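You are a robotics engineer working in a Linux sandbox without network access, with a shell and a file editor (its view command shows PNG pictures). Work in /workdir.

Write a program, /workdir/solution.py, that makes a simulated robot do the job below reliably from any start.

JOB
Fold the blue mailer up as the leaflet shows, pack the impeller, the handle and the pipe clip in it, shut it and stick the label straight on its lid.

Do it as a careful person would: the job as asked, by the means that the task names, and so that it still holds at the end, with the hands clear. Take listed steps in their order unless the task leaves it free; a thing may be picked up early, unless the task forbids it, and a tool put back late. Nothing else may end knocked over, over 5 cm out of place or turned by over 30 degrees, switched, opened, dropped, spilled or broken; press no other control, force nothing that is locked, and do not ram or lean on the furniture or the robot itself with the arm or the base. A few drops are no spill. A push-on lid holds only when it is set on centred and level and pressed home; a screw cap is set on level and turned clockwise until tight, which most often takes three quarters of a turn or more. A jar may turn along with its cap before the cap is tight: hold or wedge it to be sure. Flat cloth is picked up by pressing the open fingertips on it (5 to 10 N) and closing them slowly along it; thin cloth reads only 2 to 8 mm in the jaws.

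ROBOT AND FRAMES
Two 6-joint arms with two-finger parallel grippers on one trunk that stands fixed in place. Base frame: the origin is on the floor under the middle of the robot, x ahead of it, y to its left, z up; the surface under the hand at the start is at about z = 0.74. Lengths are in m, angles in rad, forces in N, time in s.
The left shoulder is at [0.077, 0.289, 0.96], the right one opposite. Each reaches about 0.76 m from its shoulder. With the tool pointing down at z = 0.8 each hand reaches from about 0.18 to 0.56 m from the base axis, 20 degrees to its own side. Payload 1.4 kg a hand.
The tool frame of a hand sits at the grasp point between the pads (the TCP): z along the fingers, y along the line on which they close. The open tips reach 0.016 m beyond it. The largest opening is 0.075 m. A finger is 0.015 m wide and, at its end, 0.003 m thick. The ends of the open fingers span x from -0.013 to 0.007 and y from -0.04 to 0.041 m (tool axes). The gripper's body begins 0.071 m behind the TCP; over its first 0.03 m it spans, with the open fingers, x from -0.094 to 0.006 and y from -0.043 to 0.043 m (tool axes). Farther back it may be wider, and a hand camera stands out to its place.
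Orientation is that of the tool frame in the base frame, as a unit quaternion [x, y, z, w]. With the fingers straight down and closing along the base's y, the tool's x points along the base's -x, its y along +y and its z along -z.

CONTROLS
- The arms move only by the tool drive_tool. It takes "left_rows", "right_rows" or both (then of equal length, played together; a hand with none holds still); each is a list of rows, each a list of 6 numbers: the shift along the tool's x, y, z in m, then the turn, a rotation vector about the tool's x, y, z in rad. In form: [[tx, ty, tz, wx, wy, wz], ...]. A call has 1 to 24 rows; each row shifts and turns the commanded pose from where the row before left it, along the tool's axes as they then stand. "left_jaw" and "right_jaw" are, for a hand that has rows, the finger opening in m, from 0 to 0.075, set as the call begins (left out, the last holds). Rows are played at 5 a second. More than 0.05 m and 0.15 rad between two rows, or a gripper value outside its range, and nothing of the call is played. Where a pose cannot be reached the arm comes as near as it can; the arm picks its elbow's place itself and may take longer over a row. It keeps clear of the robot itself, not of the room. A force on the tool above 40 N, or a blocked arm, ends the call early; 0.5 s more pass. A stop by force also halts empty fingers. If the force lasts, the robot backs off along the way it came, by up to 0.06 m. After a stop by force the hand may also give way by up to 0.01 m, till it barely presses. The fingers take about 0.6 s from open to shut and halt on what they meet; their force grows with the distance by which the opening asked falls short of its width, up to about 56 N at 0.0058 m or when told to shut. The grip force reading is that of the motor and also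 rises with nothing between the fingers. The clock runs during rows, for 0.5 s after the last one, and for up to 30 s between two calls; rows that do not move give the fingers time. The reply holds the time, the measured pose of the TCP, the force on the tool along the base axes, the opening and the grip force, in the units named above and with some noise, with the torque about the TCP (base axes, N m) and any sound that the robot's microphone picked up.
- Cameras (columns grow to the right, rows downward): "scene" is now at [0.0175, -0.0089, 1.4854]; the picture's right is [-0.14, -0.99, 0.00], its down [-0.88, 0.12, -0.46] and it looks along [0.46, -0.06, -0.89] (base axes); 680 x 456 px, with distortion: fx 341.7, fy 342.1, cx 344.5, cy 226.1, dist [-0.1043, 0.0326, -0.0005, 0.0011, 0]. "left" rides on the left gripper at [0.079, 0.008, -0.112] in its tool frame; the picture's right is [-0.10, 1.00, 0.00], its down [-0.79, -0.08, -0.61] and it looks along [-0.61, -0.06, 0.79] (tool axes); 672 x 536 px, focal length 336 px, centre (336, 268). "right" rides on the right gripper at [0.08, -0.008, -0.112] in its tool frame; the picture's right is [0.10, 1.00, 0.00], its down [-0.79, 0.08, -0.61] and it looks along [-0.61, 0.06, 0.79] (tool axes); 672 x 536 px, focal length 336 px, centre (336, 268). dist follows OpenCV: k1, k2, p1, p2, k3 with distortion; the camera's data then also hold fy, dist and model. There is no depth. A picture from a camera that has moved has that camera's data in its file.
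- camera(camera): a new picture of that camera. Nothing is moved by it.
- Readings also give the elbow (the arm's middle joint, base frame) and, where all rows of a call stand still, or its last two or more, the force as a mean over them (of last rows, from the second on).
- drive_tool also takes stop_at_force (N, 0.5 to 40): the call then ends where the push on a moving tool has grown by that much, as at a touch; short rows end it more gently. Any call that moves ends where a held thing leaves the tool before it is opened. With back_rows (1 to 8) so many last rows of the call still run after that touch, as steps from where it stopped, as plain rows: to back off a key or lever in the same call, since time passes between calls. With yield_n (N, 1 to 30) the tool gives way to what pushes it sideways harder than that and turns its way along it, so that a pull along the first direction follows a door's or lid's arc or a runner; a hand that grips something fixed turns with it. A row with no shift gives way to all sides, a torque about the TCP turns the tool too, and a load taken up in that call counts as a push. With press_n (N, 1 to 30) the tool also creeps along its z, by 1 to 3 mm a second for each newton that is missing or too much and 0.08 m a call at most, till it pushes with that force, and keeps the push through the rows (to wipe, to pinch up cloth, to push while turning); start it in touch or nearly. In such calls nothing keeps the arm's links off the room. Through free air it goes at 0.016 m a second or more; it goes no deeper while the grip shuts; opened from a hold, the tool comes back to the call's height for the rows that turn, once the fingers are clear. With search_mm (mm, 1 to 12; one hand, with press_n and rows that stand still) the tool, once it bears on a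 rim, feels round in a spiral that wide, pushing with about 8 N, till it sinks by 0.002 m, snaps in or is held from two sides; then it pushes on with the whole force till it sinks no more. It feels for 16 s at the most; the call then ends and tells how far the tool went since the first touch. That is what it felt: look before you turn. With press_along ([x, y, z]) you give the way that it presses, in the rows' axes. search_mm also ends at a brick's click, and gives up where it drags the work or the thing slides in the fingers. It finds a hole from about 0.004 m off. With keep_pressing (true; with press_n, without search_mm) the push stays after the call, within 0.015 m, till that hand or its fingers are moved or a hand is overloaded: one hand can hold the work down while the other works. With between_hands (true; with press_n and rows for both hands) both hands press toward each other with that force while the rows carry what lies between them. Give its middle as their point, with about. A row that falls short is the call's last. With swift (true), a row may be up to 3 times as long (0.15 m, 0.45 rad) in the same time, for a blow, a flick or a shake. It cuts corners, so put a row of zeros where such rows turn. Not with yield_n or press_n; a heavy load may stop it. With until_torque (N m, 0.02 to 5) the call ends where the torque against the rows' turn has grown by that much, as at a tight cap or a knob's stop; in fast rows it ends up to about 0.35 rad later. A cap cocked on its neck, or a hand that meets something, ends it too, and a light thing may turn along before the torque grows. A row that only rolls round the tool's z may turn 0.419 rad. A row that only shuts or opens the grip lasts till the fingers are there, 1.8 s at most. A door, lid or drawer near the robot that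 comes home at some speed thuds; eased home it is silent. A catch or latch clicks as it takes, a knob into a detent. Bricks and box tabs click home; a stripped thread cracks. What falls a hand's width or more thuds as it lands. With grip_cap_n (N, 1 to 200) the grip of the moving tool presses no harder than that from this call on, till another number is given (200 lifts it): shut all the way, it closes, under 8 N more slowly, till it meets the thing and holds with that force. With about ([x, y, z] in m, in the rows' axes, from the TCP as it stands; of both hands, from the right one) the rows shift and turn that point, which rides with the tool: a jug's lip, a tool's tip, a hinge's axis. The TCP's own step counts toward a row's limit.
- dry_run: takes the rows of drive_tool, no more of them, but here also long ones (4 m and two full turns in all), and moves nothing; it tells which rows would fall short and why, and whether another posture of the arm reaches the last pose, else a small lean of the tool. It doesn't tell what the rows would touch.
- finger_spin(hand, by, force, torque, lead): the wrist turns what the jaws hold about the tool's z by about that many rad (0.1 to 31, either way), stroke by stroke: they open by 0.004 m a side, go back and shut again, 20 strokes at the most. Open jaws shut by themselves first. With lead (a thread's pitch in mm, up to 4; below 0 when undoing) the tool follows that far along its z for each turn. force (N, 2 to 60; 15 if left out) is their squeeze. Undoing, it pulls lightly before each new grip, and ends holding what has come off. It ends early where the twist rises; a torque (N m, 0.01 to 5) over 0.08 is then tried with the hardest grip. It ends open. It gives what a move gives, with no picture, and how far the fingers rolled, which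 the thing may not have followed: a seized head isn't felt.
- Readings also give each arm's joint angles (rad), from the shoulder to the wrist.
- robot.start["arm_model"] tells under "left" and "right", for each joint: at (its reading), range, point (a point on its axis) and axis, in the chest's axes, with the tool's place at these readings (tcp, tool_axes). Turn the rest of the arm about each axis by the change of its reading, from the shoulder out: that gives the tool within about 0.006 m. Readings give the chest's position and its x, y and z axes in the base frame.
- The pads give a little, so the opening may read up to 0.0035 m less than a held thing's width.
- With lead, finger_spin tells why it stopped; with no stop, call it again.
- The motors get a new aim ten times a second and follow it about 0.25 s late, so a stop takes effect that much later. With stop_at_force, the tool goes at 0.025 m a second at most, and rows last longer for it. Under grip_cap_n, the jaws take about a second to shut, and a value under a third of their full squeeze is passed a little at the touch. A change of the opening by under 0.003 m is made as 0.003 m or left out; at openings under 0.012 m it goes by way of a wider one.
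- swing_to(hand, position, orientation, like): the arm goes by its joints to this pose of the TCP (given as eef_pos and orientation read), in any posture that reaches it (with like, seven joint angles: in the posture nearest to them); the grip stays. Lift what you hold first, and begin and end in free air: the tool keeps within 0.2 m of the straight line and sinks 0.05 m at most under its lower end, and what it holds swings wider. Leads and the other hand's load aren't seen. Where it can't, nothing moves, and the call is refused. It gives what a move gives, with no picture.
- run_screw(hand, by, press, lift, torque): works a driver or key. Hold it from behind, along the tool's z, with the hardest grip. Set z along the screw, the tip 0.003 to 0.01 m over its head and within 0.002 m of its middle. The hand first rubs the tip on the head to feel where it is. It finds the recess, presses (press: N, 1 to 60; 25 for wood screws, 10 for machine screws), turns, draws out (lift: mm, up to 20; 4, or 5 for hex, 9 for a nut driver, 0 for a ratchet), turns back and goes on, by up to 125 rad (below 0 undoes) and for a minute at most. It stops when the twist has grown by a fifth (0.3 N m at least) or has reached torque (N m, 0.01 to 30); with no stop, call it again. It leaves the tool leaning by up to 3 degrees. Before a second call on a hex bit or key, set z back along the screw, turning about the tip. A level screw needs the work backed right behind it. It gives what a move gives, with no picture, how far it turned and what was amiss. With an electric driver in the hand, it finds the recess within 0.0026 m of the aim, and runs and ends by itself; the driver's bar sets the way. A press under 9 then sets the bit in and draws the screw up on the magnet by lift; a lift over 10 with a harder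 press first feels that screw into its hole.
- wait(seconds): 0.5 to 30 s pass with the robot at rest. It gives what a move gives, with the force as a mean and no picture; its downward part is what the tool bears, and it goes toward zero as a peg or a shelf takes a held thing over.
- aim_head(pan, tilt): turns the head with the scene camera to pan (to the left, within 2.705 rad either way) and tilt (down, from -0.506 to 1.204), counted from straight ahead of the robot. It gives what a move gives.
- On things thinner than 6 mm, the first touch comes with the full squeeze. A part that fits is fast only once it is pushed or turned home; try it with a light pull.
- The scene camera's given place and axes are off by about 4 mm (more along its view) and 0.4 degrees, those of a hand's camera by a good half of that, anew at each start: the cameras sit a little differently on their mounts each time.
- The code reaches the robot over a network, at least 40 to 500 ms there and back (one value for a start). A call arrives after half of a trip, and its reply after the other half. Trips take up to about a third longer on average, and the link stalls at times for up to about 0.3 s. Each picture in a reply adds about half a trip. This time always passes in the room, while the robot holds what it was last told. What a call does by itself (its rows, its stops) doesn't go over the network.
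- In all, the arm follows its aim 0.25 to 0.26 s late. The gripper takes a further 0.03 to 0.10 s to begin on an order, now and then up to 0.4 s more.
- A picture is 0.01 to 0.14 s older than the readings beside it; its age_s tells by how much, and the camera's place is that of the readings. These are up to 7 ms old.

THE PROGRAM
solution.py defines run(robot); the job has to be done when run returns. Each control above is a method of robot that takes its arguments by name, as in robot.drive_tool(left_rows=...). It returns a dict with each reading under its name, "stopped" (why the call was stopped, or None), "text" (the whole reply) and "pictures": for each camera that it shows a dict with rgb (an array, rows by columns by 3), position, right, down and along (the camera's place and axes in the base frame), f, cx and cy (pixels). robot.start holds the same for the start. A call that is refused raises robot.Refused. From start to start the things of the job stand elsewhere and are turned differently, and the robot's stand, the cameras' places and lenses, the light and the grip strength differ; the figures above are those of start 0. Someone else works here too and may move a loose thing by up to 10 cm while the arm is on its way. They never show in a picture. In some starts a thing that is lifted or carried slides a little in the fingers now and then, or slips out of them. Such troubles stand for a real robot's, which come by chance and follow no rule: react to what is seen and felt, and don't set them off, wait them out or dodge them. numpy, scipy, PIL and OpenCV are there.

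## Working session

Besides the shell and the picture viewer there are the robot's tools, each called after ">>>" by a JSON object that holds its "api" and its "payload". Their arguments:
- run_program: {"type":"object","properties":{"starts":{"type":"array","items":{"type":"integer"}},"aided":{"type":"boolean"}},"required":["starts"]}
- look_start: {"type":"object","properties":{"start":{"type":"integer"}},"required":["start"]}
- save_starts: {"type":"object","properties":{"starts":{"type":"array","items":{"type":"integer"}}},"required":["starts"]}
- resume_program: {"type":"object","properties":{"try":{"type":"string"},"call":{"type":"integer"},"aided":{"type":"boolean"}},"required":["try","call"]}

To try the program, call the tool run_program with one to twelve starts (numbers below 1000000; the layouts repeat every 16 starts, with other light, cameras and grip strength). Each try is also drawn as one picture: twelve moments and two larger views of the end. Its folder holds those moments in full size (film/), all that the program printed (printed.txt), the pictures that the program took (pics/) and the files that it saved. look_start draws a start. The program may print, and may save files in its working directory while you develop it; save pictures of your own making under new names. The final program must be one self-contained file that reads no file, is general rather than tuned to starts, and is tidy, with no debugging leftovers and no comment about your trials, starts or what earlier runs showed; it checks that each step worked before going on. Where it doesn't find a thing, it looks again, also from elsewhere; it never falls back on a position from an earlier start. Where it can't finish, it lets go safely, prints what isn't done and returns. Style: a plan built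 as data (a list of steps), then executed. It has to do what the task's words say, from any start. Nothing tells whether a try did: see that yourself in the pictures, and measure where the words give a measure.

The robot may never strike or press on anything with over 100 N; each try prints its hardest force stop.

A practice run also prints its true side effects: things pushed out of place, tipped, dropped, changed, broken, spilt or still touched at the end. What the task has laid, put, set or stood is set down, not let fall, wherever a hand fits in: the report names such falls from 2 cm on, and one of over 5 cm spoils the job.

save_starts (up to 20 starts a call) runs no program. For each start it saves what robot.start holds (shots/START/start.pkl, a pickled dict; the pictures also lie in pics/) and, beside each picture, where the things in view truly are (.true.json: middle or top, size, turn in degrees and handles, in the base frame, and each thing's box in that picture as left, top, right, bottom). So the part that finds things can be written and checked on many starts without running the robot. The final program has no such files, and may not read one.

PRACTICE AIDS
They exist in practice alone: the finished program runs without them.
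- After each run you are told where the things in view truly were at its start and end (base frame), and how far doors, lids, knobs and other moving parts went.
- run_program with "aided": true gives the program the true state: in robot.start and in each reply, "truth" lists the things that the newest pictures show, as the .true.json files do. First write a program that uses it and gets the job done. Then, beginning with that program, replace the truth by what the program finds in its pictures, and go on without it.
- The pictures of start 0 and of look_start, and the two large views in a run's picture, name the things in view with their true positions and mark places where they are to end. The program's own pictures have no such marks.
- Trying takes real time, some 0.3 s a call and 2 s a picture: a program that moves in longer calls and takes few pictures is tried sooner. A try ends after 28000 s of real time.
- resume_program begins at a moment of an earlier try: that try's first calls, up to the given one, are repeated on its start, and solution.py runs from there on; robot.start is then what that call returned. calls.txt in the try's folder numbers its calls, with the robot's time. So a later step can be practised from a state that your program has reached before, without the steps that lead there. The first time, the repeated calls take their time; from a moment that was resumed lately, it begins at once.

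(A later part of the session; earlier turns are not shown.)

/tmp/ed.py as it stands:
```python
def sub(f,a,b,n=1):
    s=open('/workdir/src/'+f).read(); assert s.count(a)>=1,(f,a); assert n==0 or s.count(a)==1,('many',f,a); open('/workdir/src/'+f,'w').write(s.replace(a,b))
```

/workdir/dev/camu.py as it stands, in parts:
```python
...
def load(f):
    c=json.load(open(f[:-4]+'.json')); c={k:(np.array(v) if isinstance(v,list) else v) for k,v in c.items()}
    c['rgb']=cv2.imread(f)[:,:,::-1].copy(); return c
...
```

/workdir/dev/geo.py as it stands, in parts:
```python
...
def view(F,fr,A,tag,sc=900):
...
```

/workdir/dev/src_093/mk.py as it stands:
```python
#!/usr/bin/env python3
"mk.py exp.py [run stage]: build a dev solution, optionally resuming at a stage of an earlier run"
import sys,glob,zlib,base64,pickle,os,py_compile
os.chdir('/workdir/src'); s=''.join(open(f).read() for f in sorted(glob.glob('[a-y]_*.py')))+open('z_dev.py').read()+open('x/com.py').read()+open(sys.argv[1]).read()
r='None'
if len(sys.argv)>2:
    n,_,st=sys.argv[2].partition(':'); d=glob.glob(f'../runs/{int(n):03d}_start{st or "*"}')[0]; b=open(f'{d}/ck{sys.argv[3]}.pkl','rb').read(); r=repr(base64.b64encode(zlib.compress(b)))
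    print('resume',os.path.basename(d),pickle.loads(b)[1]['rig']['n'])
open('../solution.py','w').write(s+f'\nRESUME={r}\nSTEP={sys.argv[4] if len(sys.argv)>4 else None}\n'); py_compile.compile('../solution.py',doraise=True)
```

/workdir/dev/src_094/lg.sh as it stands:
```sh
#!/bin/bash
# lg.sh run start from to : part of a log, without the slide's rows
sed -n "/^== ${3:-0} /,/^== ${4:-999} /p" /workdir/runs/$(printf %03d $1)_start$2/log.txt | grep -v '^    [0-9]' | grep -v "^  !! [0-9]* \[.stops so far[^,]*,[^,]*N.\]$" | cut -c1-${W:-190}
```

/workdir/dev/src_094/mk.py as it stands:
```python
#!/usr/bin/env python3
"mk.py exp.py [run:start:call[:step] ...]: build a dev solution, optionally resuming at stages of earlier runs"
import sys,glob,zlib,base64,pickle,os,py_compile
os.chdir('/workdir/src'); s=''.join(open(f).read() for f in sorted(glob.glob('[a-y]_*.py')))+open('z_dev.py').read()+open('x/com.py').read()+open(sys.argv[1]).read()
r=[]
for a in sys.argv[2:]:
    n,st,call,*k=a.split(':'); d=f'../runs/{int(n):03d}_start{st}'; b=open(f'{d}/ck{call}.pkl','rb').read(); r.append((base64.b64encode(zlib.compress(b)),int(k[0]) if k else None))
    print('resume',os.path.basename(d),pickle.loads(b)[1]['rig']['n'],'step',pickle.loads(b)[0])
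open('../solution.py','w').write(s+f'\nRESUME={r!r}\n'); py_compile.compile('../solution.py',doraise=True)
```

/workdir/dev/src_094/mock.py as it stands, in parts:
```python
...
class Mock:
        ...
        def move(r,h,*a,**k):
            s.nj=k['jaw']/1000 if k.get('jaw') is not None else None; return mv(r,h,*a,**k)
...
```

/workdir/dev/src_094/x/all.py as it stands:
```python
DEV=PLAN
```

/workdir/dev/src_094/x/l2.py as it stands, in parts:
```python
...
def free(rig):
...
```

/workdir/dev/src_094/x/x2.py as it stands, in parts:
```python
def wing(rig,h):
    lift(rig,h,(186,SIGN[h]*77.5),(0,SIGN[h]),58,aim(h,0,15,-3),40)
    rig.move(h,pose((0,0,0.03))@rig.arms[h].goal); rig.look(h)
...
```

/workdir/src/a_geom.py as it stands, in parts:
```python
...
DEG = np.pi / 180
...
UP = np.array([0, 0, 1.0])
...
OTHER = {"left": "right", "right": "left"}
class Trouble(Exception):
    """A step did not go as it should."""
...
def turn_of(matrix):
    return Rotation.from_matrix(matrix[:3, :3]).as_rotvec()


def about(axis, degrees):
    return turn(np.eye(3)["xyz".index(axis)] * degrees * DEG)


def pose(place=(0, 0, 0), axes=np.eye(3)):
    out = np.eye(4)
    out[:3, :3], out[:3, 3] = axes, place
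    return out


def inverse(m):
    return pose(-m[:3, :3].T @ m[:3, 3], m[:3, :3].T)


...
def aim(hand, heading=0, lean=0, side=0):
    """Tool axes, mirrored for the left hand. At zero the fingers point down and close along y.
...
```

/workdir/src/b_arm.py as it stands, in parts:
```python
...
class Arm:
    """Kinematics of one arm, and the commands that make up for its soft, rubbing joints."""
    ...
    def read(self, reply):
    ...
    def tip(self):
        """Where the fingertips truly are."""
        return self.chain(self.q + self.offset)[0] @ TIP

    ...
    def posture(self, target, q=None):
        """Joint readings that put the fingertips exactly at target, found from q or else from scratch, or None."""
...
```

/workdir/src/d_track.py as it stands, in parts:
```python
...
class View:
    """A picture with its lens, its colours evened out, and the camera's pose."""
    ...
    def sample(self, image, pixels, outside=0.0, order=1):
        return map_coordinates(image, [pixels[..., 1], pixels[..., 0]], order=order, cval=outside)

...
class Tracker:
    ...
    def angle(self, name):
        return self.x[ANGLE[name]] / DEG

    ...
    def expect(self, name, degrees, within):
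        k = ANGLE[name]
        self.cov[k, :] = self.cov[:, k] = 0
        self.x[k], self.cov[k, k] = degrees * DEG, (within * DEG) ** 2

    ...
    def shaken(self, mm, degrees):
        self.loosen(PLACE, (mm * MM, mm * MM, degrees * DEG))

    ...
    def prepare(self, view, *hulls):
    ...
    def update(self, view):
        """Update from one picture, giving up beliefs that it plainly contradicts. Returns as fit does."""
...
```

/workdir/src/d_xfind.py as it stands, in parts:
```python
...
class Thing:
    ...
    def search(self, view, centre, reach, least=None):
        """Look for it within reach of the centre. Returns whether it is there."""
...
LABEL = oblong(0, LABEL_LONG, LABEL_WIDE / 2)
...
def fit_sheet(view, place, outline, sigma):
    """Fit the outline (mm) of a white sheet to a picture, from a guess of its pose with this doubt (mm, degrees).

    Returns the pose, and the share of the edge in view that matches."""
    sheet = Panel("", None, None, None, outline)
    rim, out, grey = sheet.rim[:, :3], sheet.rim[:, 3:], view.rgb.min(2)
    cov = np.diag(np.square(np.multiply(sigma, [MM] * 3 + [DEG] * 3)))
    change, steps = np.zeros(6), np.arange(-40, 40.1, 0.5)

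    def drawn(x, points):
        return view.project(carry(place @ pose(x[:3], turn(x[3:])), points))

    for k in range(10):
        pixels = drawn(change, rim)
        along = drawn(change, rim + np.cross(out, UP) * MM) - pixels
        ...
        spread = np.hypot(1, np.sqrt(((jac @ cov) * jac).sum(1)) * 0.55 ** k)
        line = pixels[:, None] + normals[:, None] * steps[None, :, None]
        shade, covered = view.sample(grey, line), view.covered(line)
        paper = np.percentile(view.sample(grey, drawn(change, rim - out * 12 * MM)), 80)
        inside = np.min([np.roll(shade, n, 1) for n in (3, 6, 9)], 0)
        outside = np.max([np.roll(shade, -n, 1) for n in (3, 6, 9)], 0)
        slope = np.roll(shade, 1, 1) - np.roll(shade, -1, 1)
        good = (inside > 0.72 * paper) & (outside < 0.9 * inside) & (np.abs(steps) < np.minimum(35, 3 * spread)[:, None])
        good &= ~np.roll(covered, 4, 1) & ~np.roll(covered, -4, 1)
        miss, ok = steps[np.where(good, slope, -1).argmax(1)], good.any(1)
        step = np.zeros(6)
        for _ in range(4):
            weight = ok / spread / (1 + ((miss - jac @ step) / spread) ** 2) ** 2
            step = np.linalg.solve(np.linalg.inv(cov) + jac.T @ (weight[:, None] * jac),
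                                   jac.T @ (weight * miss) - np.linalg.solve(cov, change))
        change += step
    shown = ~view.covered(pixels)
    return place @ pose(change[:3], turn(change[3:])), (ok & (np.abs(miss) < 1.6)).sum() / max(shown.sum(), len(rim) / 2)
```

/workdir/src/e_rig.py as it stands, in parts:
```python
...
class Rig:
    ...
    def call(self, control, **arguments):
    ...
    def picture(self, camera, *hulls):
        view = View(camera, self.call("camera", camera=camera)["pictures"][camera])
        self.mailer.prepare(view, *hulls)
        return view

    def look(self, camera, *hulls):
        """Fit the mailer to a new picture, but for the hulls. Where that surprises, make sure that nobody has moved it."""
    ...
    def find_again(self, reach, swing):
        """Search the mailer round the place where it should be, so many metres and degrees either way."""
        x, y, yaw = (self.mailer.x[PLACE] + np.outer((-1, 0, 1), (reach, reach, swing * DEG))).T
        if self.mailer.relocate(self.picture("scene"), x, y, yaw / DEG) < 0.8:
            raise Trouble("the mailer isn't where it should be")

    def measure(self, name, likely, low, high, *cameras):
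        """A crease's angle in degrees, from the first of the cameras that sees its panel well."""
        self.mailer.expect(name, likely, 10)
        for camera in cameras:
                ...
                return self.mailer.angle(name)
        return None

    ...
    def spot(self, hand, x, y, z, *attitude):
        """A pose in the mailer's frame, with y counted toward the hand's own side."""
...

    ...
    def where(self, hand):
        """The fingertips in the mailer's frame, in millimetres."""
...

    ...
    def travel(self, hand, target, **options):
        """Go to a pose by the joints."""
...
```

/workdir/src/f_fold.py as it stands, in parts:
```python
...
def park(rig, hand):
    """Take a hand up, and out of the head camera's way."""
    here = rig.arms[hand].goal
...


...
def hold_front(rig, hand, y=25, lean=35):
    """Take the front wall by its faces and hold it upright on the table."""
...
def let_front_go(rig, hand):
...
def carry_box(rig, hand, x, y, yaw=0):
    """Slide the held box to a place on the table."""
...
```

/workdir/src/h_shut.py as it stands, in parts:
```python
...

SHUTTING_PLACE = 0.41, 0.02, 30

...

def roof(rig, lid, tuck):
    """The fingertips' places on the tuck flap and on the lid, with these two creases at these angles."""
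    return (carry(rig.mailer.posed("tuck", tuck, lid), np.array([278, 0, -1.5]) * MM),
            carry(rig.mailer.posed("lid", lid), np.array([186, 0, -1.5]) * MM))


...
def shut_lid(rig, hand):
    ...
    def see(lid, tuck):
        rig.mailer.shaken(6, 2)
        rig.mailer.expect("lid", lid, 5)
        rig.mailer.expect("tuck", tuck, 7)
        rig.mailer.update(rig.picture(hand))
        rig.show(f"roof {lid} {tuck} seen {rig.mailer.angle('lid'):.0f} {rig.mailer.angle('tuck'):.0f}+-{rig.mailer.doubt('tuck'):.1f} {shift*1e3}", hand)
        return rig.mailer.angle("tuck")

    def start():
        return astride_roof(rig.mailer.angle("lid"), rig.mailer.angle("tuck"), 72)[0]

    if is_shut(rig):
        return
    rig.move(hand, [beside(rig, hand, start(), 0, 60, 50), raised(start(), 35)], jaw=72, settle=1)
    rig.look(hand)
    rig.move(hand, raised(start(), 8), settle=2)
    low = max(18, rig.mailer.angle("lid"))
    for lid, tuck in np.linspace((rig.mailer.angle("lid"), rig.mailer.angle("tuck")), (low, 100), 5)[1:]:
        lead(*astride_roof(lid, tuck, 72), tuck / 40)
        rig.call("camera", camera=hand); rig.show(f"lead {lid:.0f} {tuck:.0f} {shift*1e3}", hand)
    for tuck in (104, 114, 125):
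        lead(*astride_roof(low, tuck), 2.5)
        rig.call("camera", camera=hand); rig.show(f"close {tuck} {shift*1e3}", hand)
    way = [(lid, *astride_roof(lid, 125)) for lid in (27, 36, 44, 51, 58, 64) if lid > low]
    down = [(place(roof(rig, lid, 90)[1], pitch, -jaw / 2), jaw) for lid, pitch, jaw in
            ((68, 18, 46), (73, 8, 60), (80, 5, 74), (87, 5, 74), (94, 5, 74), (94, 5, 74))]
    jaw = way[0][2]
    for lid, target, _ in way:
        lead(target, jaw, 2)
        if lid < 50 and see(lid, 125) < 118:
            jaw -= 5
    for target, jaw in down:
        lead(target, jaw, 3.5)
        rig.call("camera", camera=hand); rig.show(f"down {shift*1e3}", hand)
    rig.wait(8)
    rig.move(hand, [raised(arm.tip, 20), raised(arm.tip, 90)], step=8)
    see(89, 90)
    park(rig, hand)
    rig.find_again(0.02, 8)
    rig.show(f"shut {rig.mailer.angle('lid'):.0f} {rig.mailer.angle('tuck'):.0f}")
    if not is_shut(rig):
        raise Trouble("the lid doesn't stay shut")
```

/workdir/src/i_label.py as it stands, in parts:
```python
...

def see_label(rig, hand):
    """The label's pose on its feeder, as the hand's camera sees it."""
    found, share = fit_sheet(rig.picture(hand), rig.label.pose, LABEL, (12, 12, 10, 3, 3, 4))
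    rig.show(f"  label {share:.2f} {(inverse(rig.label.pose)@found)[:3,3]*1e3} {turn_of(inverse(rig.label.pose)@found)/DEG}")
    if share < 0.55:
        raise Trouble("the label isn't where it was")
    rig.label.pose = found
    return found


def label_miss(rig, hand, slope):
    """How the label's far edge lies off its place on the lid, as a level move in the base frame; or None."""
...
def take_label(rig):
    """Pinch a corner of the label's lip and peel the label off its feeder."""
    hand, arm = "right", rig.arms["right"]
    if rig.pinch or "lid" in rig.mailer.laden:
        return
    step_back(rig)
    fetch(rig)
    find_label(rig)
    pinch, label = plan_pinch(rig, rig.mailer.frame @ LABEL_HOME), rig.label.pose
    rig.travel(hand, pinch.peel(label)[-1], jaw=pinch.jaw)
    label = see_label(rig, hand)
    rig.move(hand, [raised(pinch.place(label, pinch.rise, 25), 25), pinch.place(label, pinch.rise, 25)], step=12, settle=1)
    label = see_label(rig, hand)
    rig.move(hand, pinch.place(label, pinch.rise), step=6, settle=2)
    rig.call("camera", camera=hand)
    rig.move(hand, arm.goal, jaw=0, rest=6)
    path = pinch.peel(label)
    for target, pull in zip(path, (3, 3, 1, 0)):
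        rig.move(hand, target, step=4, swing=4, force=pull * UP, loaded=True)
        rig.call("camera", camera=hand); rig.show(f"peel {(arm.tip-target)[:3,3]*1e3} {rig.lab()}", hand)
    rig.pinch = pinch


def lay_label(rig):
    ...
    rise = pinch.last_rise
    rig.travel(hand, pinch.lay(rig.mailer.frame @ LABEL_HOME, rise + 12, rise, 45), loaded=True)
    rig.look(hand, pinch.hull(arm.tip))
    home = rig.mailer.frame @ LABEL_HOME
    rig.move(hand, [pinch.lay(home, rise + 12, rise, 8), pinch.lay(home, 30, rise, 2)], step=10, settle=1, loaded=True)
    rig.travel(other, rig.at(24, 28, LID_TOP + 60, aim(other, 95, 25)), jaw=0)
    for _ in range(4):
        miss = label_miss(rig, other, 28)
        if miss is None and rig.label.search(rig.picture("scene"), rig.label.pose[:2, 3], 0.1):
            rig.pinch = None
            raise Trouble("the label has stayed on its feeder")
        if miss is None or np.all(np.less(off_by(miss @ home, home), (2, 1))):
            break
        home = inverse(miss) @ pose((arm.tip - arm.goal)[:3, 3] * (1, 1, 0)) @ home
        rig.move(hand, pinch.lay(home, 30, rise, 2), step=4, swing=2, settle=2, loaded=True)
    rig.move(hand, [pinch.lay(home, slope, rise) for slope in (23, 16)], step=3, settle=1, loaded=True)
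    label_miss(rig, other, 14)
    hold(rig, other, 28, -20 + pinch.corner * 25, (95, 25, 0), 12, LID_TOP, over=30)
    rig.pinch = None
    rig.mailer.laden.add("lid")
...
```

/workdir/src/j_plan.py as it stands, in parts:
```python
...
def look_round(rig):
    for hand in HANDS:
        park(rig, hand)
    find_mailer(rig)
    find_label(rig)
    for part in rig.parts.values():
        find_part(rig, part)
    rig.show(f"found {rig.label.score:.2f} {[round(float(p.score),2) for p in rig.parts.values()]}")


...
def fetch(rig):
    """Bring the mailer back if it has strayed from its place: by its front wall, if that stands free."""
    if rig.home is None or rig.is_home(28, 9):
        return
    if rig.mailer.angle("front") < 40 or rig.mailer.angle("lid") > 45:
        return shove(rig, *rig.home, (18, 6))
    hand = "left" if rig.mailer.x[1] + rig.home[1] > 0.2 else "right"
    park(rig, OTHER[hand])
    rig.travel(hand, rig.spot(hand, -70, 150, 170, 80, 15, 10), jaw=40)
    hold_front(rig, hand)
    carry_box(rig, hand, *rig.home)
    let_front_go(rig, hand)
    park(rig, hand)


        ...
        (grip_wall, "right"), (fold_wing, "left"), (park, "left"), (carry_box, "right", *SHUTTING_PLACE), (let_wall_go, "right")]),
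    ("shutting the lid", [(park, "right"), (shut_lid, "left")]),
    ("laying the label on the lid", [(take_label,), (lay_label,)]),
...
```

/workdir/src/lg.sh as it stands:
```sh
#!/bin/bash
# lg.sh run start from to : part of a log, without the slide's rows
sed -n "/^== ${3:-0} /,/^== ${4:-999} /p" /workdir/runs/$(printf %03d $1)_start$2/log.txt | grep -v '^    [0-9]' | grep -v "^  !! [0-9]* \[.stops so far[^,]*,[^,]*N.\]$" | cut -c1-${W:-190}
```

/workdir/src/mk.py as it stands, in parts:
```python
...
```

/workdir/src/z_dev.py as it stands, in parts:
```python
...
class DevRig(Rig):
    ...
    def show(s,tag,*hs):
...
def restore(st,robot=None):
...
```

```bash
cd /workdir/src; cat /tmp/ed.py; cat > /tmp/e1.py <<'EOF'
import sys; sys.path.insert(0,'/tmp')
from ed import sub
sub('h_shut.py','''def roof(rig, lid, tuck):''','''def on_ridge(rig, hand, out, up):
    """The pose that has one fingertip on a side wall's ridge and the other against the wall."""
    return rig.spot(hand, 0, 88.5 + out, 63 + up, 0, 22, 72)


def pin_box(rig, hand):
    """Hold the box down by the outer edge of a side wall, where the fingers are clear of the lid's wing."""
    rig.travel(hand, on_ridge(rig, hand, 75, 70), jaw=18)
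    rig.move(hand, on_ridge(rig, hand, 32, 12), settle=1)
    rig.look(hand)
    rig.move(hand, on_ridge(rig, hand, 8, 7), step=8, settle=2)
    rig.move(hand, on_ridge(rig, hand, -2, 7), step=3, settle=1)
    rig.call("camera", camera=hand); rig.show("near", hand)
    rig.move(hand, [on_ridge(rig, hand, -2, 0)] * 2, step=3, force=np.outer((3, 9), -UP), rest=4)
    rig.mailer.shaken(3, 1.5)
    rig.look(hand)
    rig.show("pinned", hand)
    if rig.where(hand)[2] < 52:
        raise Trouble("the fingers have slipped off the side wall")


def unpin_box(rig, hand):
    rig.move(hand, [rig.arms[hand].goal, on_ridge(rig, hand, 3, 12)], step=4, force=[-3 * UP, (0, 0, 0)])
    rig.move(hand, on_ridge(rig, hand, 75, 70), step=15)
    rig.mailer.shaken(3, 1.5)
    park(rig, hand)


def roof(rig, lid, tuck):''')
sub('h_shut.py','''        rig.mailer.shaken(6, 2)
        rig.mailer.expect("lid", lid, 5)
        rig.mailer.expect("tuck", tuck, 7)
        rig.mailer.update(rig.picture(hand))
''','''        rig.mailer.shaken(1.5, 0.7)
        rig.mailer.expect("lid", lid, 5)
        rig.mailer.expect("tuck", tuck, 7)
        rig.mailer.update(rig.picture(OTHER[hand]))
''')
sub('h_shut.py','low = max(18, rig.mailer.angle("lid"))','low = np.clip(rig.mailer.angle("lid"), 18, 40)')
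sub('h_shut.py','''        rig.call("camera", camera=hand); rig.show(f"lead''','''        rig.picture("right"); rig.show(f"lead''')
sub('h_shut.py','''        rig.call("camera", camera=hand); rig.show(f"close''','''        rig.picture("right"); rig.show(f"close''')
sub('h_shut.py','''        rig.call("camera", camera=hand); rig.show(f"down''','''        rig.picture("right"); rig.show(f"down''')
sub('h_shut.py','''        if lid < 50 and see(lid, 125) < 118:''','''        if see(lid, 125) < 118 and lid < 50:''')
sub('h_shut.py','''    see(89, 90)
    park(rig, hand)
    rig.find_again(0.02, 8)
''','''    park(rig, hand)
    rig.mailer.expect("tuck", 90, 7)
    rig.measure("lid", 89, 30, 95, OTHER[hand], "scene")
''')
sub('j_plan.py','[(park, "right"), (shut_lid, "left")]','[(pin_box, "right"), (shut_lid, "left"), (unpin_box, "right")]')
EOF
python3 /tmp/e1.py; cat x/t.py; echo "DEV=upto('take_label')" > x/t.py; ./mk.py x/all.py; time python3 mock.py 0 | tail -12
```

```text
def sub(f,a,b,n=1):
    s=open('/workdir/src/'+f).read(); assert s.count(a)>=1,(f,a); assert n==0 or s.count(a)==1,('many',f,a); open('/workdir/src/'+f,'w').write(s.replace(a,b))
DEV=upto('raise_front')
stroke left 8 [ 30. 200.   3.] [ 0.9 -1.4 -9.9] to [325.  20.] 0 #56 
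stroke right 8 [  30. -200.    3.] [ 0.9  1.4 -9.9] to [325.  20.] 0 #60 
stroke left 8 [ 30. 200.   3.] [ 0.9 -1.4 -9.9] to [420.  75.] 0 #164 
stroke right 8 [  30. -200.    3.] [ 0.9  1.4 -9.9] to [420.  75.] 0 #168 
== 40 fold_tuck right @439 r:bent -6@443-443(32,-48,176)
EXC 48 @502 the right hand can't reach [0.492, -0.122, 0.873] ['pin_box', 'travel']
EXC 48 @516 the right hand can't reach [0.492, -0.122, 0.873] ['pin_box', 'travel']
EXC 48 @527 the right hand can't reach [0.492, -0.122, 0.873] ['pin_box', 'travel']
EXC 48 @538 the right hand can't reach [0.492, -0.122, 0.873] ['pin_box', 'travel']
real	0m54.906s
user	0m51.644s
sys	0m1.129s
```

```bash
cd /workdir/src; cat > /tmp/t2.py <<'EOF'
import sys,pickle,numpy as np
sys.path.insert(0,'/workdir'); import solution as S
W=sys.stdout.write
st=pickle.load(open(f'/workdir/shots/0/start.pkl','rb')); R=S.Arm('right',st); L=S.Arm('left',st)
def m(a,P):
    q=a.posture(P); return '  --   ' if q is None else '%.2f(%d)'%(np.abs(a.limits.T-q).min(),np.abs(a.limits.T-q).min(0).argmin())
for x,y,yaw in ((0.41,0.02,30),(0.41,0.02,20),(0.39,0.02,30),(0.39,0.02,20),(0.39,0.04,20),(0.39,0.04,25)):
  for lean,side in ((22,72),(30,72),(30,66)):
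    F=S.pose((x,y,0.74),S.about('z',yaw))
    W(f'{x} {y} {yaw} {lean} {side} R: '+' '.join(m(R,F@S.pose((X/1e3,-(88.5+o)/1e3,(63+u)/1e3),S.aim('right',0,lean,sd or side))) for X,o,u,sd in ((0,0,0,0),(0,32,12,0),(-20,60,40,0),(-30,75,70,55),(-30,75,70,45)))
      +' L: '+' '.join(m(L,F@S.pose((X,Y,z),S.aim('left',90,25,sd))) for X,Y,z,sd in ((0.045,0.06,0.23,24),(0.045,0,0.215,24),(0.045,0,0.18,24),(0.015,0,0.14,0),(-0.015,0,0.085,-18),(-0.04,0,0.068,-5)))+'\n')
EOF
python3 /tmp/t2.py
```

```text
0.41 0.02 30 22 72 R: 0.26(4) 0.26(4) 0.27(4) 0.47(3) 0.58(3) L: 0.15(3) 0.08(3) 0.26(3) 0.84(3) 1.18(2) 1.20(3)
0.41 0.02 30 30 72 R: 0.29(4) 0.26(4) 0.24(4) 0.50(4) 0.66(4) L: 0.15(3) 0.08(3) 0.26(3) 0.84(3) 1.18(2) 1.20(3)
0.41 0.02 30 30 66 R: 0.38(4) 0.35(4) 0.33(4) 0.50(4) 0.66(4) L: 0.15(3) 0.08(3) 0.26(3) 0.84(3) 1.18(2) 1.20(3)
0.41 0.02 20 22 72 R: 0.32(4) 0.28(4) 0.26(4) 0.54(4) 0.71(4) L:   --      --      --    0.78(3) 1.12(2) 1.18(2)
0.41 0.02 20 30 72 R: 0.40(4) 0.34(4) 0.29(4) 0.54(4) 0.71(4) L:   --      --      --    0.78(3) 1.12(2) 1.18(2)
0.41 0.02 20 30 66 R: 0.48(4) 0.43(4) 0.38(4) 0.54(4) 0.71(4) L:   --      --      --    0.78(3) 1.12(2) 1.18(2)
0.39 0.02 30 22 72 R: 0.26(4) 0.26(4) 0.27(4) 0.53(4) 0.65(3) L: 0.21(3) 0.20(3) 0.35(3) 0.87(3) 1.11(2) 1.14(2)
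0.39 0.02 30 30 72 R: 0.29(4) 0.26(4) 0.24(4) 0.50(4) 0.66(4) L: 0.21(3) 0.20(3) 0.35(3) 0.87(3) 1.11(2) 1.14(2)
0.39 0.02 30 30 66 R: 0.38(4) 0.35(4) 0.33(4) 0.50(4) 0.66(4) L: 0.21(3) 0.20(3) 0.35(3) 0.87(3) 1.11(2) 1.14(2)
0.39 0.02 20 22 72 R: 0.32(4) 0.28(4) 0.26(4) 0.54(4) 0.71(4) L:   --      --    0.12(3) 0.82(3) 1.05(2) 1.11(2)
0.39 0.02 20 30 72 R: 0.40(4) 0.34(4) 0.29(4) 0.54(4) 0.71(4) L:   --      --    0.12(3) 0.82(3) 1.05(2) 1.11(2)
0.39 0.02 20 30 66 R: 0.49(4) 0.43(4) 0.38(4) 0.54(4) 0.71(4) L:   --      --    0.12(3) 0.82(3) 1.05(2) 1.11(2)
0.39 0.04 20 22 72 R: 0.35(4) 0.30(4) 0.27(4) 0.55(4) 0.73(4) L:   --      --    0.13(3) 0.83(3) 0.99(2) 1.04(2)
0.39 0.04 20 30 72 R: 0.45(4) 0.38(4) 0.32(4) 0.57(4) 0.74(4) L:   --      --    0.13(3) 0.83(3) 0.99(2) 1.04(2)
0.39 0.04 20 30 66 R: 0.52(4) 0.47(4) 0.41(4) 0.57(4) 0.74(4) L:   --      --    0.13(3) 0.83(3) 0.99(2) 1.04(2)
0.39 0.04 25 22 72 R: 0.30(4) 0.27(4) 0.26(4) 0.53(4) 0.70(4) L: 0.09(3) 0.08(3) 0.24(3) 0.86(3) 1.01(2) 1.05(2)
0.39 0.04 25 30 72 R: 0.38(4) 0.32(4) 0.28(4) 0.53(4) 0.70(4) L: 0.09(3) 0.08(3) 0.24(3) 0.86(3) 1.01(2) 1.05(2)
0.39 0.04 25 30 66 R: 0.46(4) 0.41(4) 0.37(4) 0.53(4) 0.70(4) L: 0.09(3) 0.08(3) 0.24(3) 0.86(3) 1.01(2) 1.05(2)
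```

```bash
cd /workdir/src; cat > /tmp/e1.py <<'EOF'
import sys; sys.path.insert(0,'/tmp')
from ed import sub
sub('h_shut.py','SHUTTING_PLACE = 0.41, 0.02, 30','SHUTTING_PLACE = 0.395, 0.02, 30')
sub('h_shut.py','return rig.spot(hand, 0, 88.5 + out, 63 + up, 0, 22, 72)','return rig.spot(hand, -out / 3, 89 + out, 63 + up, 0, 28, np.interp(out, (32, 75), (70, 50)))')
EOF
python3 /tmp/e1.py; ./mk.py x/all.py; time ALL=1 python3 mock.py 0 | tail -9
```

```text
== 40 fold_tuck right @439 r:tuck 1@442-442(56,-48,215) r:cross -20@442-443(56,-48,215) r:bent -6@443-443(32,-48,176)
== 41 fold_wing right @451 r:cross -20@454-465(65,-125,116) r:right wing -4@461-465(19,-49,116) r:lid -4@462-463(32,-37,116)
== 43 grip_wall right @472 r:right outer -2@475-476(-25,-85,49) r:right top 1@475-476(-25,-85,49) r:right inner -1@475-476(-25,-85,49) r:cross -20@475-476(-25,-85,49)
== 44 fold_wing left @478 l:cross -20@481-491(57,125,116) l:left wing -4@488-491(18,50,116) l:lid -3@488-489(31,38,116)
== 46 carry_box right 0.395 0.02 30 @496 r:right outer -2@496-497(-25,-85,49) r:right top 1@496-497(-25,-85,49) r:cross -20@496-497(-23,-90,49) r:right inner -1@497-497(-25,-85,49)
== 48 pin_box right @502 r:cross -20@506-508(1,-87,70)
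== 49 shut_lid left @510 l:cross -20@513-552(48,0,190) l:tuck -3@515-527(28,0,165) l:lid -4@519-552(15,0,137)
== 50 unpin_box right @556 r:cross -20@556-556(1,-87,63)
== 53 press_label @600 l:cross -20@605-629(33,3,71)
real	1m46.867s
user	1m10.264s
sys	0m1.646s
```

```bash
cd /workdir/src; cat /tmp/lf.py; ls ../runs/097_start98/pics | tail -12; W=200 ./lg.sh 97 96 50 99; W=200 ./lg.sh 97 98 50 99 | grep -v dab
```

```text
import sys,pickle,cv2,numpy as np
sys.path.insert(0,'/workdir'); import solution as S
ims=[]
for f in sys.argv[1:]:
    c,pic,st,fresh=pickle.load(open(f'/workdir/runs/{f}.pkl','rb')); r=S.restore(st); v=S.View(c,pic); r.mailer.prepare(v)
    im=np.asarray(pic['rgb'])[:,:,::-1].copy()
    rim=S.Panel('',None,None,None,S.LABEL).rim[:,:3]
    found,share=S.fit_sheet(v,r.label.pose,S.LABEL,(12,12,10,3,3,4))
    for P,col in((r.label.pose,(0,0,255)),(found,(0,255,0))):
        for p in v.project(S.carry(P,rim)): cv2.circle(im,tuple(map(int,p)),1,col,-1)
    ims.append(im[::-1,::-1]); sys.stdout.write(f'{f} {share:.2f}\n')
cv2.imwrite('/tmp/m.png',np.hstack(ims))
810_left.json
810_left.png
813_left.json
813_left.png
822_right.json
822_right.png
832_left.json
832_left.png
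835_left.json
835_left.png
873_left.json
873_left.png
== 50 take_label @716 t=1430
back #719 
pinch 9.0 corner 1 rise 30 30 z [10.  0.  0.] x [ 0. 10. -0.] #720 
  label 1.00 [-5.3 -3.5  0.1] [-1.1  0.2  0.3] #722 
  label 0.73 [-16.1   9.   10.3] [-1.3  2.7 -2.6] #725 
peel [ 3.9 -0.1 17.3] L[-129. -500.   75.] yaw-5 t0 z[0.814, 0.816] f[0.551, -0.474, 0.777] #732 r:[-171.3 -451.7  114.7] F[0 4 1] j0.0/41 
peel [ 4.   1.3 14.1] L[-129. -500.   75.] yaw-5 t0 z[0.814, 0.816] f[0.551, -0.474, 0.777] #734 r:[-170.4 -455.7  129.7] F[ 1  1 -3] j0.0/40 
peel [ 3.2 -0.9  3.6] L[-129. -500.   75.] yaw-5 t0 z[0.814, 0.816] f[0.551, -0.474, 0.777] #736 r:[-171.8 -463.4  142.8] F[ 0 -5 -1] j0.0/40 
peel [ 2.1 -1.4 -0.8] L[-129. -500.   75.] yaw-5 t0 z[0.814, 0.816] f[0.551, -0.474, 0.777] #738 r:[-171.6 -465.3  171.6] F[ 0 -3 -1] j0.0/41 
== 51 lay_label @738 t=1463
  miss 0.09 [ 5.5 -1.6 -2.9] -1.9 [ 0.9 23.5 -1.7] L[-129. -500.   75.] yaw-5 t0 z[0.814, 0.816] f[0.551, -0.474, 0.777] #744 
  miss 0.26 [ 1.9 -5.5  0.5] -6.9 [-2.8  3.6 -7. ] L[-129. -500.   75.] yaw-5 t0 z[0.814, 0.816] f[0.551, -0.474, 0.777] #747 
hold #753 l:[25.5  7.7 70. ] F[-1  4 17] j0.0/42 
out L[-129. -500.   75.] yaw-5 t0 z[0.814, 0.816] f[0.551, -0.474, 0.777] #756 r:[-63.8  26.3 120.4] F[ 4  0 -3] j11.8/0 l:[25.6  7.7 70.1] F[-2  4 17] j0.0/42 
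== 52 press_label @763 t=1515
  miss 0.40 [-4.7 -7.9  1.9] -2.0 [ 0.1  0.2 -2. ] L[-129. -500.   75.] yaw-5 t0 z[0.814, 0.816] f[0.551, -0.474, 0.777] #765 
dab #771 l:[29.5 -2.2 70. ] F[-1  0 12] j37.7/0 
dab #775 l:[ 26.3 -23.3  70.5] F[ 0  1 10] j37.7/0 
dab #779 l:[ 26.6 -44.   70.6] F[ 1 -4 12] j37.7/0 
dab #783 l:[-3.9 -0.7 69.2] F[-1  0 12] j37.7/0 
dab #787 l:[ -1.9 -20.4  69.1] F[ 0 -1 14] j37.7/0 
dab #791 l:[ -4.9 -40.4  69.4] F[-1  4 11] j37.7/0 
dab #795 l:[-32.2   1.5  68.3] F[-1  0 12] j37.7/0 
dab #799 l:[-34.3 -19.6  68.7] F[-1  3 10] j37.7/0 
dab #803 l:[-33.9 -39.   68.7] F[-1 -1 12] j37.7/0 
  miss 0.41 [ -4.5 -10.5   2.5] -2.5 [ 2.7  0.2 -2.5] L[-129. -500.   75.] yaw-5 t0 z[0.814, 0.816] f[0.551, -0.474, 0.777] #806 box(396,13,28) e(-1,-3,0) 
The mailer is folded, packed, shut and labelled.
END 52 808
== 50 take_label @725 t=1528
back #728 
pinch 4.5 corner 1 rise 60 30 z [ 8.7 -5.   0. ] x [-5.  -8.7 -0. ] #729 
  label 0.99 [ 2.2 -0.6  3.3] [-0.6 -0.3  1.1] #731 
  label 0.89 [-1.1  1.1 -0.5] [-0.1  0.2  0. ] #734 
peel [ 0.1 -5.1  5.2] L[-290. -302.   93.] yaw-33 t0 z[0.814, 0.851] f[0.31, -0.376, 0.777] #739 r:[-287.1 -259.3   98.5] F[1 1 0] j0.0/57 
peel [ 0.3 -4.2  5.7] L[-290. -303.  102.] yaw-33 t34 z[0.814, 0.869] f[0.31, -0.376, 0.777] #741 r:[-289.7 -263.5  117.1] F[-1  0 -3] j0.0/56 
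peel [ 2.6 -1.1  3. ] L[-295. -309.  112.] yaw-31 t44 z[0.815, 0.888] f[0.31, -0.376, 0.777] #743 r:[-289.7 -267.2  137.9] F[-2 -3 -1] j0.0/57 
peel [0.7 0.7 0.1] L[-308. -306.  137.] yaw-38 t66 z[0.835, 0.919] f[0.31, -0.376, 0.777] #745 r:[-292.2 -266.9  168.2] F[-3 -3  0] j0.0/57 
== 51 lay_label @745 t=1564
  miss 0.97 [ 6.7 -0.2  0.3] -1.3 [ 0.3 25.3 -1.3] L[ 13. -19.  92.] yaw-3 t26 z[0.811, 0.853] f[0.31, -0.376, 0.777] #751 
  miss 1.00 [-1.   0.2  0.6] -0.1 [ 0.3 26.2 -0. ] L[  5. -19.  93.] yaw-1 t27 z[0.811, 0.854] f[0.31, -0.376, 0.777] #755 
  miss 0.92 [1.  0.2 1.1] -0.3 [ 0.6 10.3 -0.2] L[  5. -20.  84.] yaw-1 t13 z[0.811, 0.838] f[0.31, -0.376, 0.777] #758 
hold #764 l:[26.   9.3 67.3] F[ 0  1 16] j0.0/44 
out L[  1. -18.  74.] yaw0 t9 z[0.809, 0.819] f[0.31, -0.376, 0.777] #767 r:[-60.5  45.9 111.7] F[ 1 -1 -3] j12.0/0 l:[25.9  9.3 67.3] F[-1  1 18] j0.0/44 
== 52 press_label @774 t=1621
  miss 1.00 [-2.9  1.3  3.6] -0.6 [-0.7 -1.8 -0.6] L[  1. -18.  69.] yaw0 t2 z[0.807, 0.811] f[0.31, -0.376, 0.777] #776 box(400,24,26) e(9,-0,0) 
  miss 1.00 [-1.7  4.1  5.6] -0.6 [-0.7 -1.7 -0.6] L[  1. -18.  69.] yaw0 t2 z[0.807, 0.811] f[0.31, -0.376, 0.777] #816 
The mailer is folded, packed, shut and labelled.
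END 52 818
```

```bash
cd /workdir/src; cat > /tmp/e1.py <<'EOF'
import sys; sys.path.insert(0,'/tmp')
from ed import sub
sub('d_xfind.py','''rim, out, grey = sheet.rim[:, :3], sheet.rim[:, 3:], view.rgb.min(2)''','''rim, out, grey = sheet.rim[:, :3], sheet.rim[:, 3:], view.rgb.min(2)
    colourless = cv2.blur(view.tint, (5, 5)) < 0.15''')
sub('d_xfind.py','''        good &= ~np.roll(covered, 4, 1) & ~np.roll(covered, -4, 1)
''','''        good &= ~np.roll(covered, 4, 1) & ~np.roll(covered, -4, 1) & np.roll(view.sample(colourless, line, order=0), 9, 1)
''')
EOF
python3 /tmp/e1.py; ./mk.py x/all.py; cat > /tmp/t3.py <<'EOF'
import sys,pickle,cv2,glob,re,json,numpy as np
sys.path.insert(0,'/workdir'); import solution as S
W=sys.stdout.write
for st in (96,98,101,105,109,111):
    d=f'/workdir/runs/097_start{st}'; log=open(d+'/log.txt').read()
    peel=int(re.findall(r'^peel .*?#(\d+)',log,re.M)[-1]); ls=[int(n) for n in re.findall(r'^  label .*?#(\d+)',log,re.M)][-2:]
    c,pic,s0,_=pickle.load(open(f'{d}/look{ls[1]:03d}.pkl','rb')); r=S.restore(s0); v=S.View(c,pic); r.mailer.prepare(v)
    out=[]
    for sig in ((12,12,10,3,3,4),(4,4,3,1.5,1.5,2)):
        f,sh=S.fit_sheet(v,r.label.pose,S.LABEL,sig); out.append(f'{sh:.2f} {(S.inverse(r.label.pose)@f)[:3,3]*1e3}')
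    lab=f
    k,s1=pickle.load(open(f'{d}/ck{peel}.pkl','rb')); r=S.restore(s1)
    fs=glob.glob(f'{d}/pics/{peel}_right.png')
    if fs:
        j=json.load(open(fs[0][:-3]+'json')); p=dict(pic); p.update({k:j[k] for k in('position','right','down','along') if k in j}); p['rgb']=cv2.imread(fs[0])[:,:,::-1]
        v=S.View('right',p); r.mailer.prepare(v); out.append('after %.2f'%S.fit_sheet(v,lab,S.LABEL,(6,6,4,2,2,3))[1])
    for n in re.findall(r'^  miss .*?#(\d+)',log,re.M):
        c,pic,s2,_=pickle.load(open(f'{d}/look{int(n):03d}.pkl','rb')); r=S.restore(s2); r.picture=lambda h:(lambda v:(r.mailer.prepare(v),v)[1])(S.View(c,pic)); r.show=lambda t,*a:out.append(t[7:11])
        S.label_miss(r,c,28 if r.pinch and r.arms['right'].tip[2,3]>0.855 else 14 if r.pinch else 0)
    W(f'{st} {out}\n')
EOF
cd /tmp; python3 /tmp/t3.py; ls /workdir/runs/097_start96/pics | tr '\n' ' ' | cut -c1-1500
```

```text
96 ['0.73 [-16.1   9.   10.3]', '0.73 [ 1.4  0.5 -1. ]', '0.00', '0.00', '0.00', '0.00']
98 ['0.89 [-1.1  1.1 -0.5]', '0.90 [-1.1  1.1 -0.4]', '0.99', '1.00', '0.92', '1.00', '1.00']
101 ['0.97 [-0.4  2.3  0.1]', '0.97 [-0.   2.1 -0.1]', '0.97', '0.96', '0.90', '1.00', '1.00']
105 ['0.97 [-2.1  0.8  0.1]', '0.98 [-1.6  1.4 -0.3]', '0.94', '0.97', '0.82', '1.00', '1.00']
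109 ['0.78 [-0.  -0.6 -0.4]', '0.94 [-0.9 -1.  -0.9]', '0.98', '0.97', '0.86', '0.65', '1.00']
111 ['0.97 [-0.7 -0.1  0.3]', '0.99 [-0.8 -0.1  0.4]', '0.97', '0.98', '0.91', '1.00', '1.00']
000_left.json 000_left.png 000_right.json 000_right.png 000_scene.json 000_scene.png 005_scene.json 005_scene.png 006_scene.json 006_scene.png 007_scene.json 007_scene.png 008_scene.json 008_scene.png 009_scene.json 009_scene.png 010_scene.json 010_scene.png 014_left.json 014_left.png 021_left.json 021_left.png 031_left.json 031_left.png 034_left.json 034_left.png 039_left.json 039_left.png 047_left.json 047_left.png 056_left.json 056_left.png 059_left.json 059_left.png 063_left.json 063_left.png 071_left.json 071_left.png 079_left.json 079_left.png 083_left.json 083_left.png 088_scene.json 088_scene.png 090_left.json 090_left.png 096_right.json 096_right.png 117_scene.json 117_scene.png 119_left.json 119_left.png 125_right.json 125_right.png 142_scene.json 142_scene.png 145_right.json 145_right.png 154_left.json 154_left.png 167_left.json 167_left.png 180_left.json 180_left.png 186_left.json 186_left.png 188_left.json 188_left.png 190_left.json 190_left.png 194_scene.json 194_scene.png 197_left.json 197_left.png 212_right.json 212_right.png 238_scene.json 238_scene.png 244_left.json 244_left.png 248_left.json 248_left.png 252_left.json 252_left.png 256_scene.json 256_scene.png 258_left.json 258_left.png 263_right.json 263_right.png 279_scene.json 279_scene.png 281_left.json 281_left.png 286_right.json 286_right.png 302_scene.json 302_scene.png 307_right.json 307_right.png 309_right.json 309_right.png 312_right.json 312_right.png 317_right.json 317_right.png 320_right.json 32
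```

```bash
cd /workdir/src; cat > /tmp/e1.py <<'EOF'
import sys; sys.path.insert(0,'/tmp')
from ed import sub
sub('i_label.py','''def see_label(rig, hand):
    """The label's pose on its feeder, as the hand's camera sees it."""
    found, share = fit_sheet(rig.picture(hand), rig.label.pose, LABEL, (12, 12, 10, 3, 3, 4))
    rig.show(f"  label {share:.2f} {(inverse(rig.label.pose)@found)[:3,3]*1e3} {turn_of(inverse(rig.label.pose)@found)/DEG}")
    if share < 0.55:
        raise Trouble("the label isn't where it was")
    rig.label.pose = found
    return found
''','''def on_feeder(rig, hand, doubt):
    """Whether the hand's camera shows the label on its feeder, about so many mm from where it was last seen."""
    found, share = fit_sheet(rig.picture(hand), rig.label.pose, LABEL, np.multiply(doubt, (1, 1, 0.8, 0.3, 0.3, 0.4)))
    rig.show(f"  label {share:.2f} {(inverse(rig.label.pose)@found)[:3,3]*1e3} {turn_of(inverse(rig.label.pose)@found)/DEG}")
    if share > 0.55:
        rig.label.pose = found
    return share > 0.55


def see_label(rig, hand, doubt):
    if not on_feeder(rig, hand, doubt):
        raise Trouble("the label isn't where it was")
    return rig.label.pose
''')
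sub('i_label.py','''jaw=pinch.jaw)
    label = see_label(rig, hand)''','''jaw=pinch.jaw)
    label = see_label(rig, hand, 12)''')
sub('i_label.py','''settle=1)
    label = see_label(rig, hand)''','''settle=1)
    label = see_label(rig, hand, 4)''')
sub('i_label.py','''hand)
    rig.pinch = pinch
''','''hand)
    if on_feeder(rig, hand, 5):
        raise Trouble("the label has stayed on its feeder")
    rig.pinch = pinch
''')
sub('i_label.py','''        if miss is None and rig.label.search(rig.picture("scene"), rig.label.pose[:2, 3], 0.1):
            rig.pinch = None
            raise Trouble("the label has stayed on its feeder")
''','')
sub('j_plan.py','''its place: by its front wall, if that stands free."""''','''its place: by a wall, if one stands free."""''')
sub('j_plan.py','''rig.mailer.angle("lid") > 45:''','''rig.mailer.angle("lid") > 30:''')
sub('j_plan.py','''    hand = "left" if rig.mailer.x[1] + rig.home[1] > 0.2 else "right"
    park(rig, OTHER[hand])
    rig.travel(hand, rig.spot(hand, -70, 150, 170, 80, 15, 10), jaw=40)
    hold_front(rig, hand)
    carry_box(rig, hand, *rig.home)
    let_front_go(rig, hand)
''','''    hand = "left" if rig.mailer.x[1] + rig.home[1] > 0.2 else "right"
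    take, leave = (grip_wall, let_wall_go) if rig.mailer.angle("tuck") > 35 else (hold_front, let_front_go)
    park(rig, OTHER[hand])
    rig.travel(hand, rig.spot(hand, -70, 150, 170, 80, 15, 10), jaw=40)
    take(rig, hand)
    carry_box(rig, hand, *rig.home)
    leave(rig, hand)
''')
EOF
python3 /tmp/e1.py; for s in 97 102 104 106 108 110; do grep -h '^== 46' ../runs/097_start$s/log.txt | head -1; done; cp x/all.py x/t.py; ./mk.py x/t.py 97:104:668 97:97:648 97:102:$(grep -h '^== 46' ../runs/097_start102/log.txt | head -1 | sed 's/.*@//;s/ .*//')
```

```text
== 46 carry_box right 0.41 0.02 30 @648 t=1285
== 46 carry_box right 0.41 0.02 30 @675 t=1516
== 46 carry_box right 0.41 0.02 30 @668 t=1416
== 46 carry_box right 0.41 0.02 30 @791 t=1842
== 46 carry_box right 0.41 0.02 30 @701 t=1560
== 46 carry_box right 0.41 0.02 30 @741 t=1462
resume 097_start104 668 step 46
resume 097_start97 648 step 46
resume 097_start102 675 step 46
```

>>> {"api": "resume_program", "payload": {"try": "097_start104", "call": 668, "aided": true}}

```text
start 104: the program ran to its end; ended at 1753 s after 191 calls; force stops 0; side effects: none; picture: runs/098_start104/film.png
truly, at the start (base frame, m): blue mailer middle [0.389, -0.214, 0.741], turned -65.0 degrees; impeller middle [0.295, 0.108, 0.748], turned 57.0 degrees; blue mailer inside top [0.392, -0.213, 0.743], turned -65.0 degrees; handle middle [0.472, 0.091, 0.748], turned -36.0 degrees; pipe clip middle [0.343, 0.243, 0.748], turned -4.0 degrees; label middle [0.329, -0.518, 0.815], turned -65.0 degrees; blue mailer left inner wall middle [0.306, -0.036, 0.741], turned to 0.0 degrees (shut 90.0, open 0.0); blue mailer front wall middle [0.307, -0.252, 0.741], turned to 0.0 degrees (shut 90.0, open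 0.0); blue mailer left wall top middle [0.322, -0.069, 0.741], turned to 0.0 degrees (shut 90.0, open 0.0); blue mailer right front ear middle [0.353, -0.352, 0.741], turned to -0.0 degrees (shut 90.0, open 0.0); blue mailer left front ear middle [0.262, -0.152, 0.741], turned to -0.0 degrees (shut 90.0, open 0.0); blue mailer left outer wall middle [0.337, -0.103, 0.741], turned to -0.0 degrees (shut 90.0, open 0.0); blue mailer right outer wall middle [0.44, -0.326, 0.741], turned to -0.0 degrees (shut 90.0, open 0.0); blue mailer left back ear middle [0.424, -0.077, 0.741], turned to 0.0 degrees (shut 90.0, open 0.0); blue mailer right wall top middle [0.455, -0.36, 0.741], turned to 0.0 degrees (shut 90.0, open 0.0); blue mailer back wall middle [0.471, -0.177, 0.741], turned to -0.0 degrees (shut 90.0, open 0.0)
truly, at the end (base frame, m): label middle [0.41, 0.006, 0.809], turned -55.0 degrees; label feeder middle [0.363, -0.502, 0.777], turned -65.0 degrees; blue mailer left wall top middle [0.349, 0.091, 0.81], turned to 89.5 degrees (shut 90.0, open 0.0); blue mailer left outer wall middle [0.347, 0.094, 0.776], turned to 89.6 degrees (shut 90.0, open 0.0)
truly, parts that move: blue mailer left inner wall turns from 90 (shut) to 0 (open) degrees: 0 at the start, 0 to 110.2 on the way, 89.9 at the end; blue mailer front wall turns from 90 (shut) to 0 (open) degrees: 0 at the start, 0 to 98.4 on the way, 89.4 at the end; blue mailer left wall top turns from 90 (shut) to 0 (open) degrees: 0 at the start, -0.1 to 98.6 on the way, 89.5 at the end; blue mailer right front ear turns from 90 (shut) to 0 (open) degrees: -0 at the start, -0 to 145.2 on the way, 89.5 at the end; blue mailer left front ear turns from 90 (shut) to 0 (open) degrees: -0 at the start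, -0 to 142 on the way, 89.5 at the end; blue mailer left outer wall turns from 90 (shut) to 0 (open) degrees: -0 at the start, -0 to 90.4 on the way, 89.6 at the end; blue mailer right outer wall turns from 90 (shut) to 0 (open) degrees: -0 at the start, -0 to 90.4 on the way, 89.6 at the end; blue mailer left back ear turns from 90 (shut) to 0 (open) degrees: 0 at the start, -27.8 to 144.6 on the way, 89.5 at the end
EXC 52 @763 the mailer has been moved ['lay_label', 'look', 'look']
END 53 859
```

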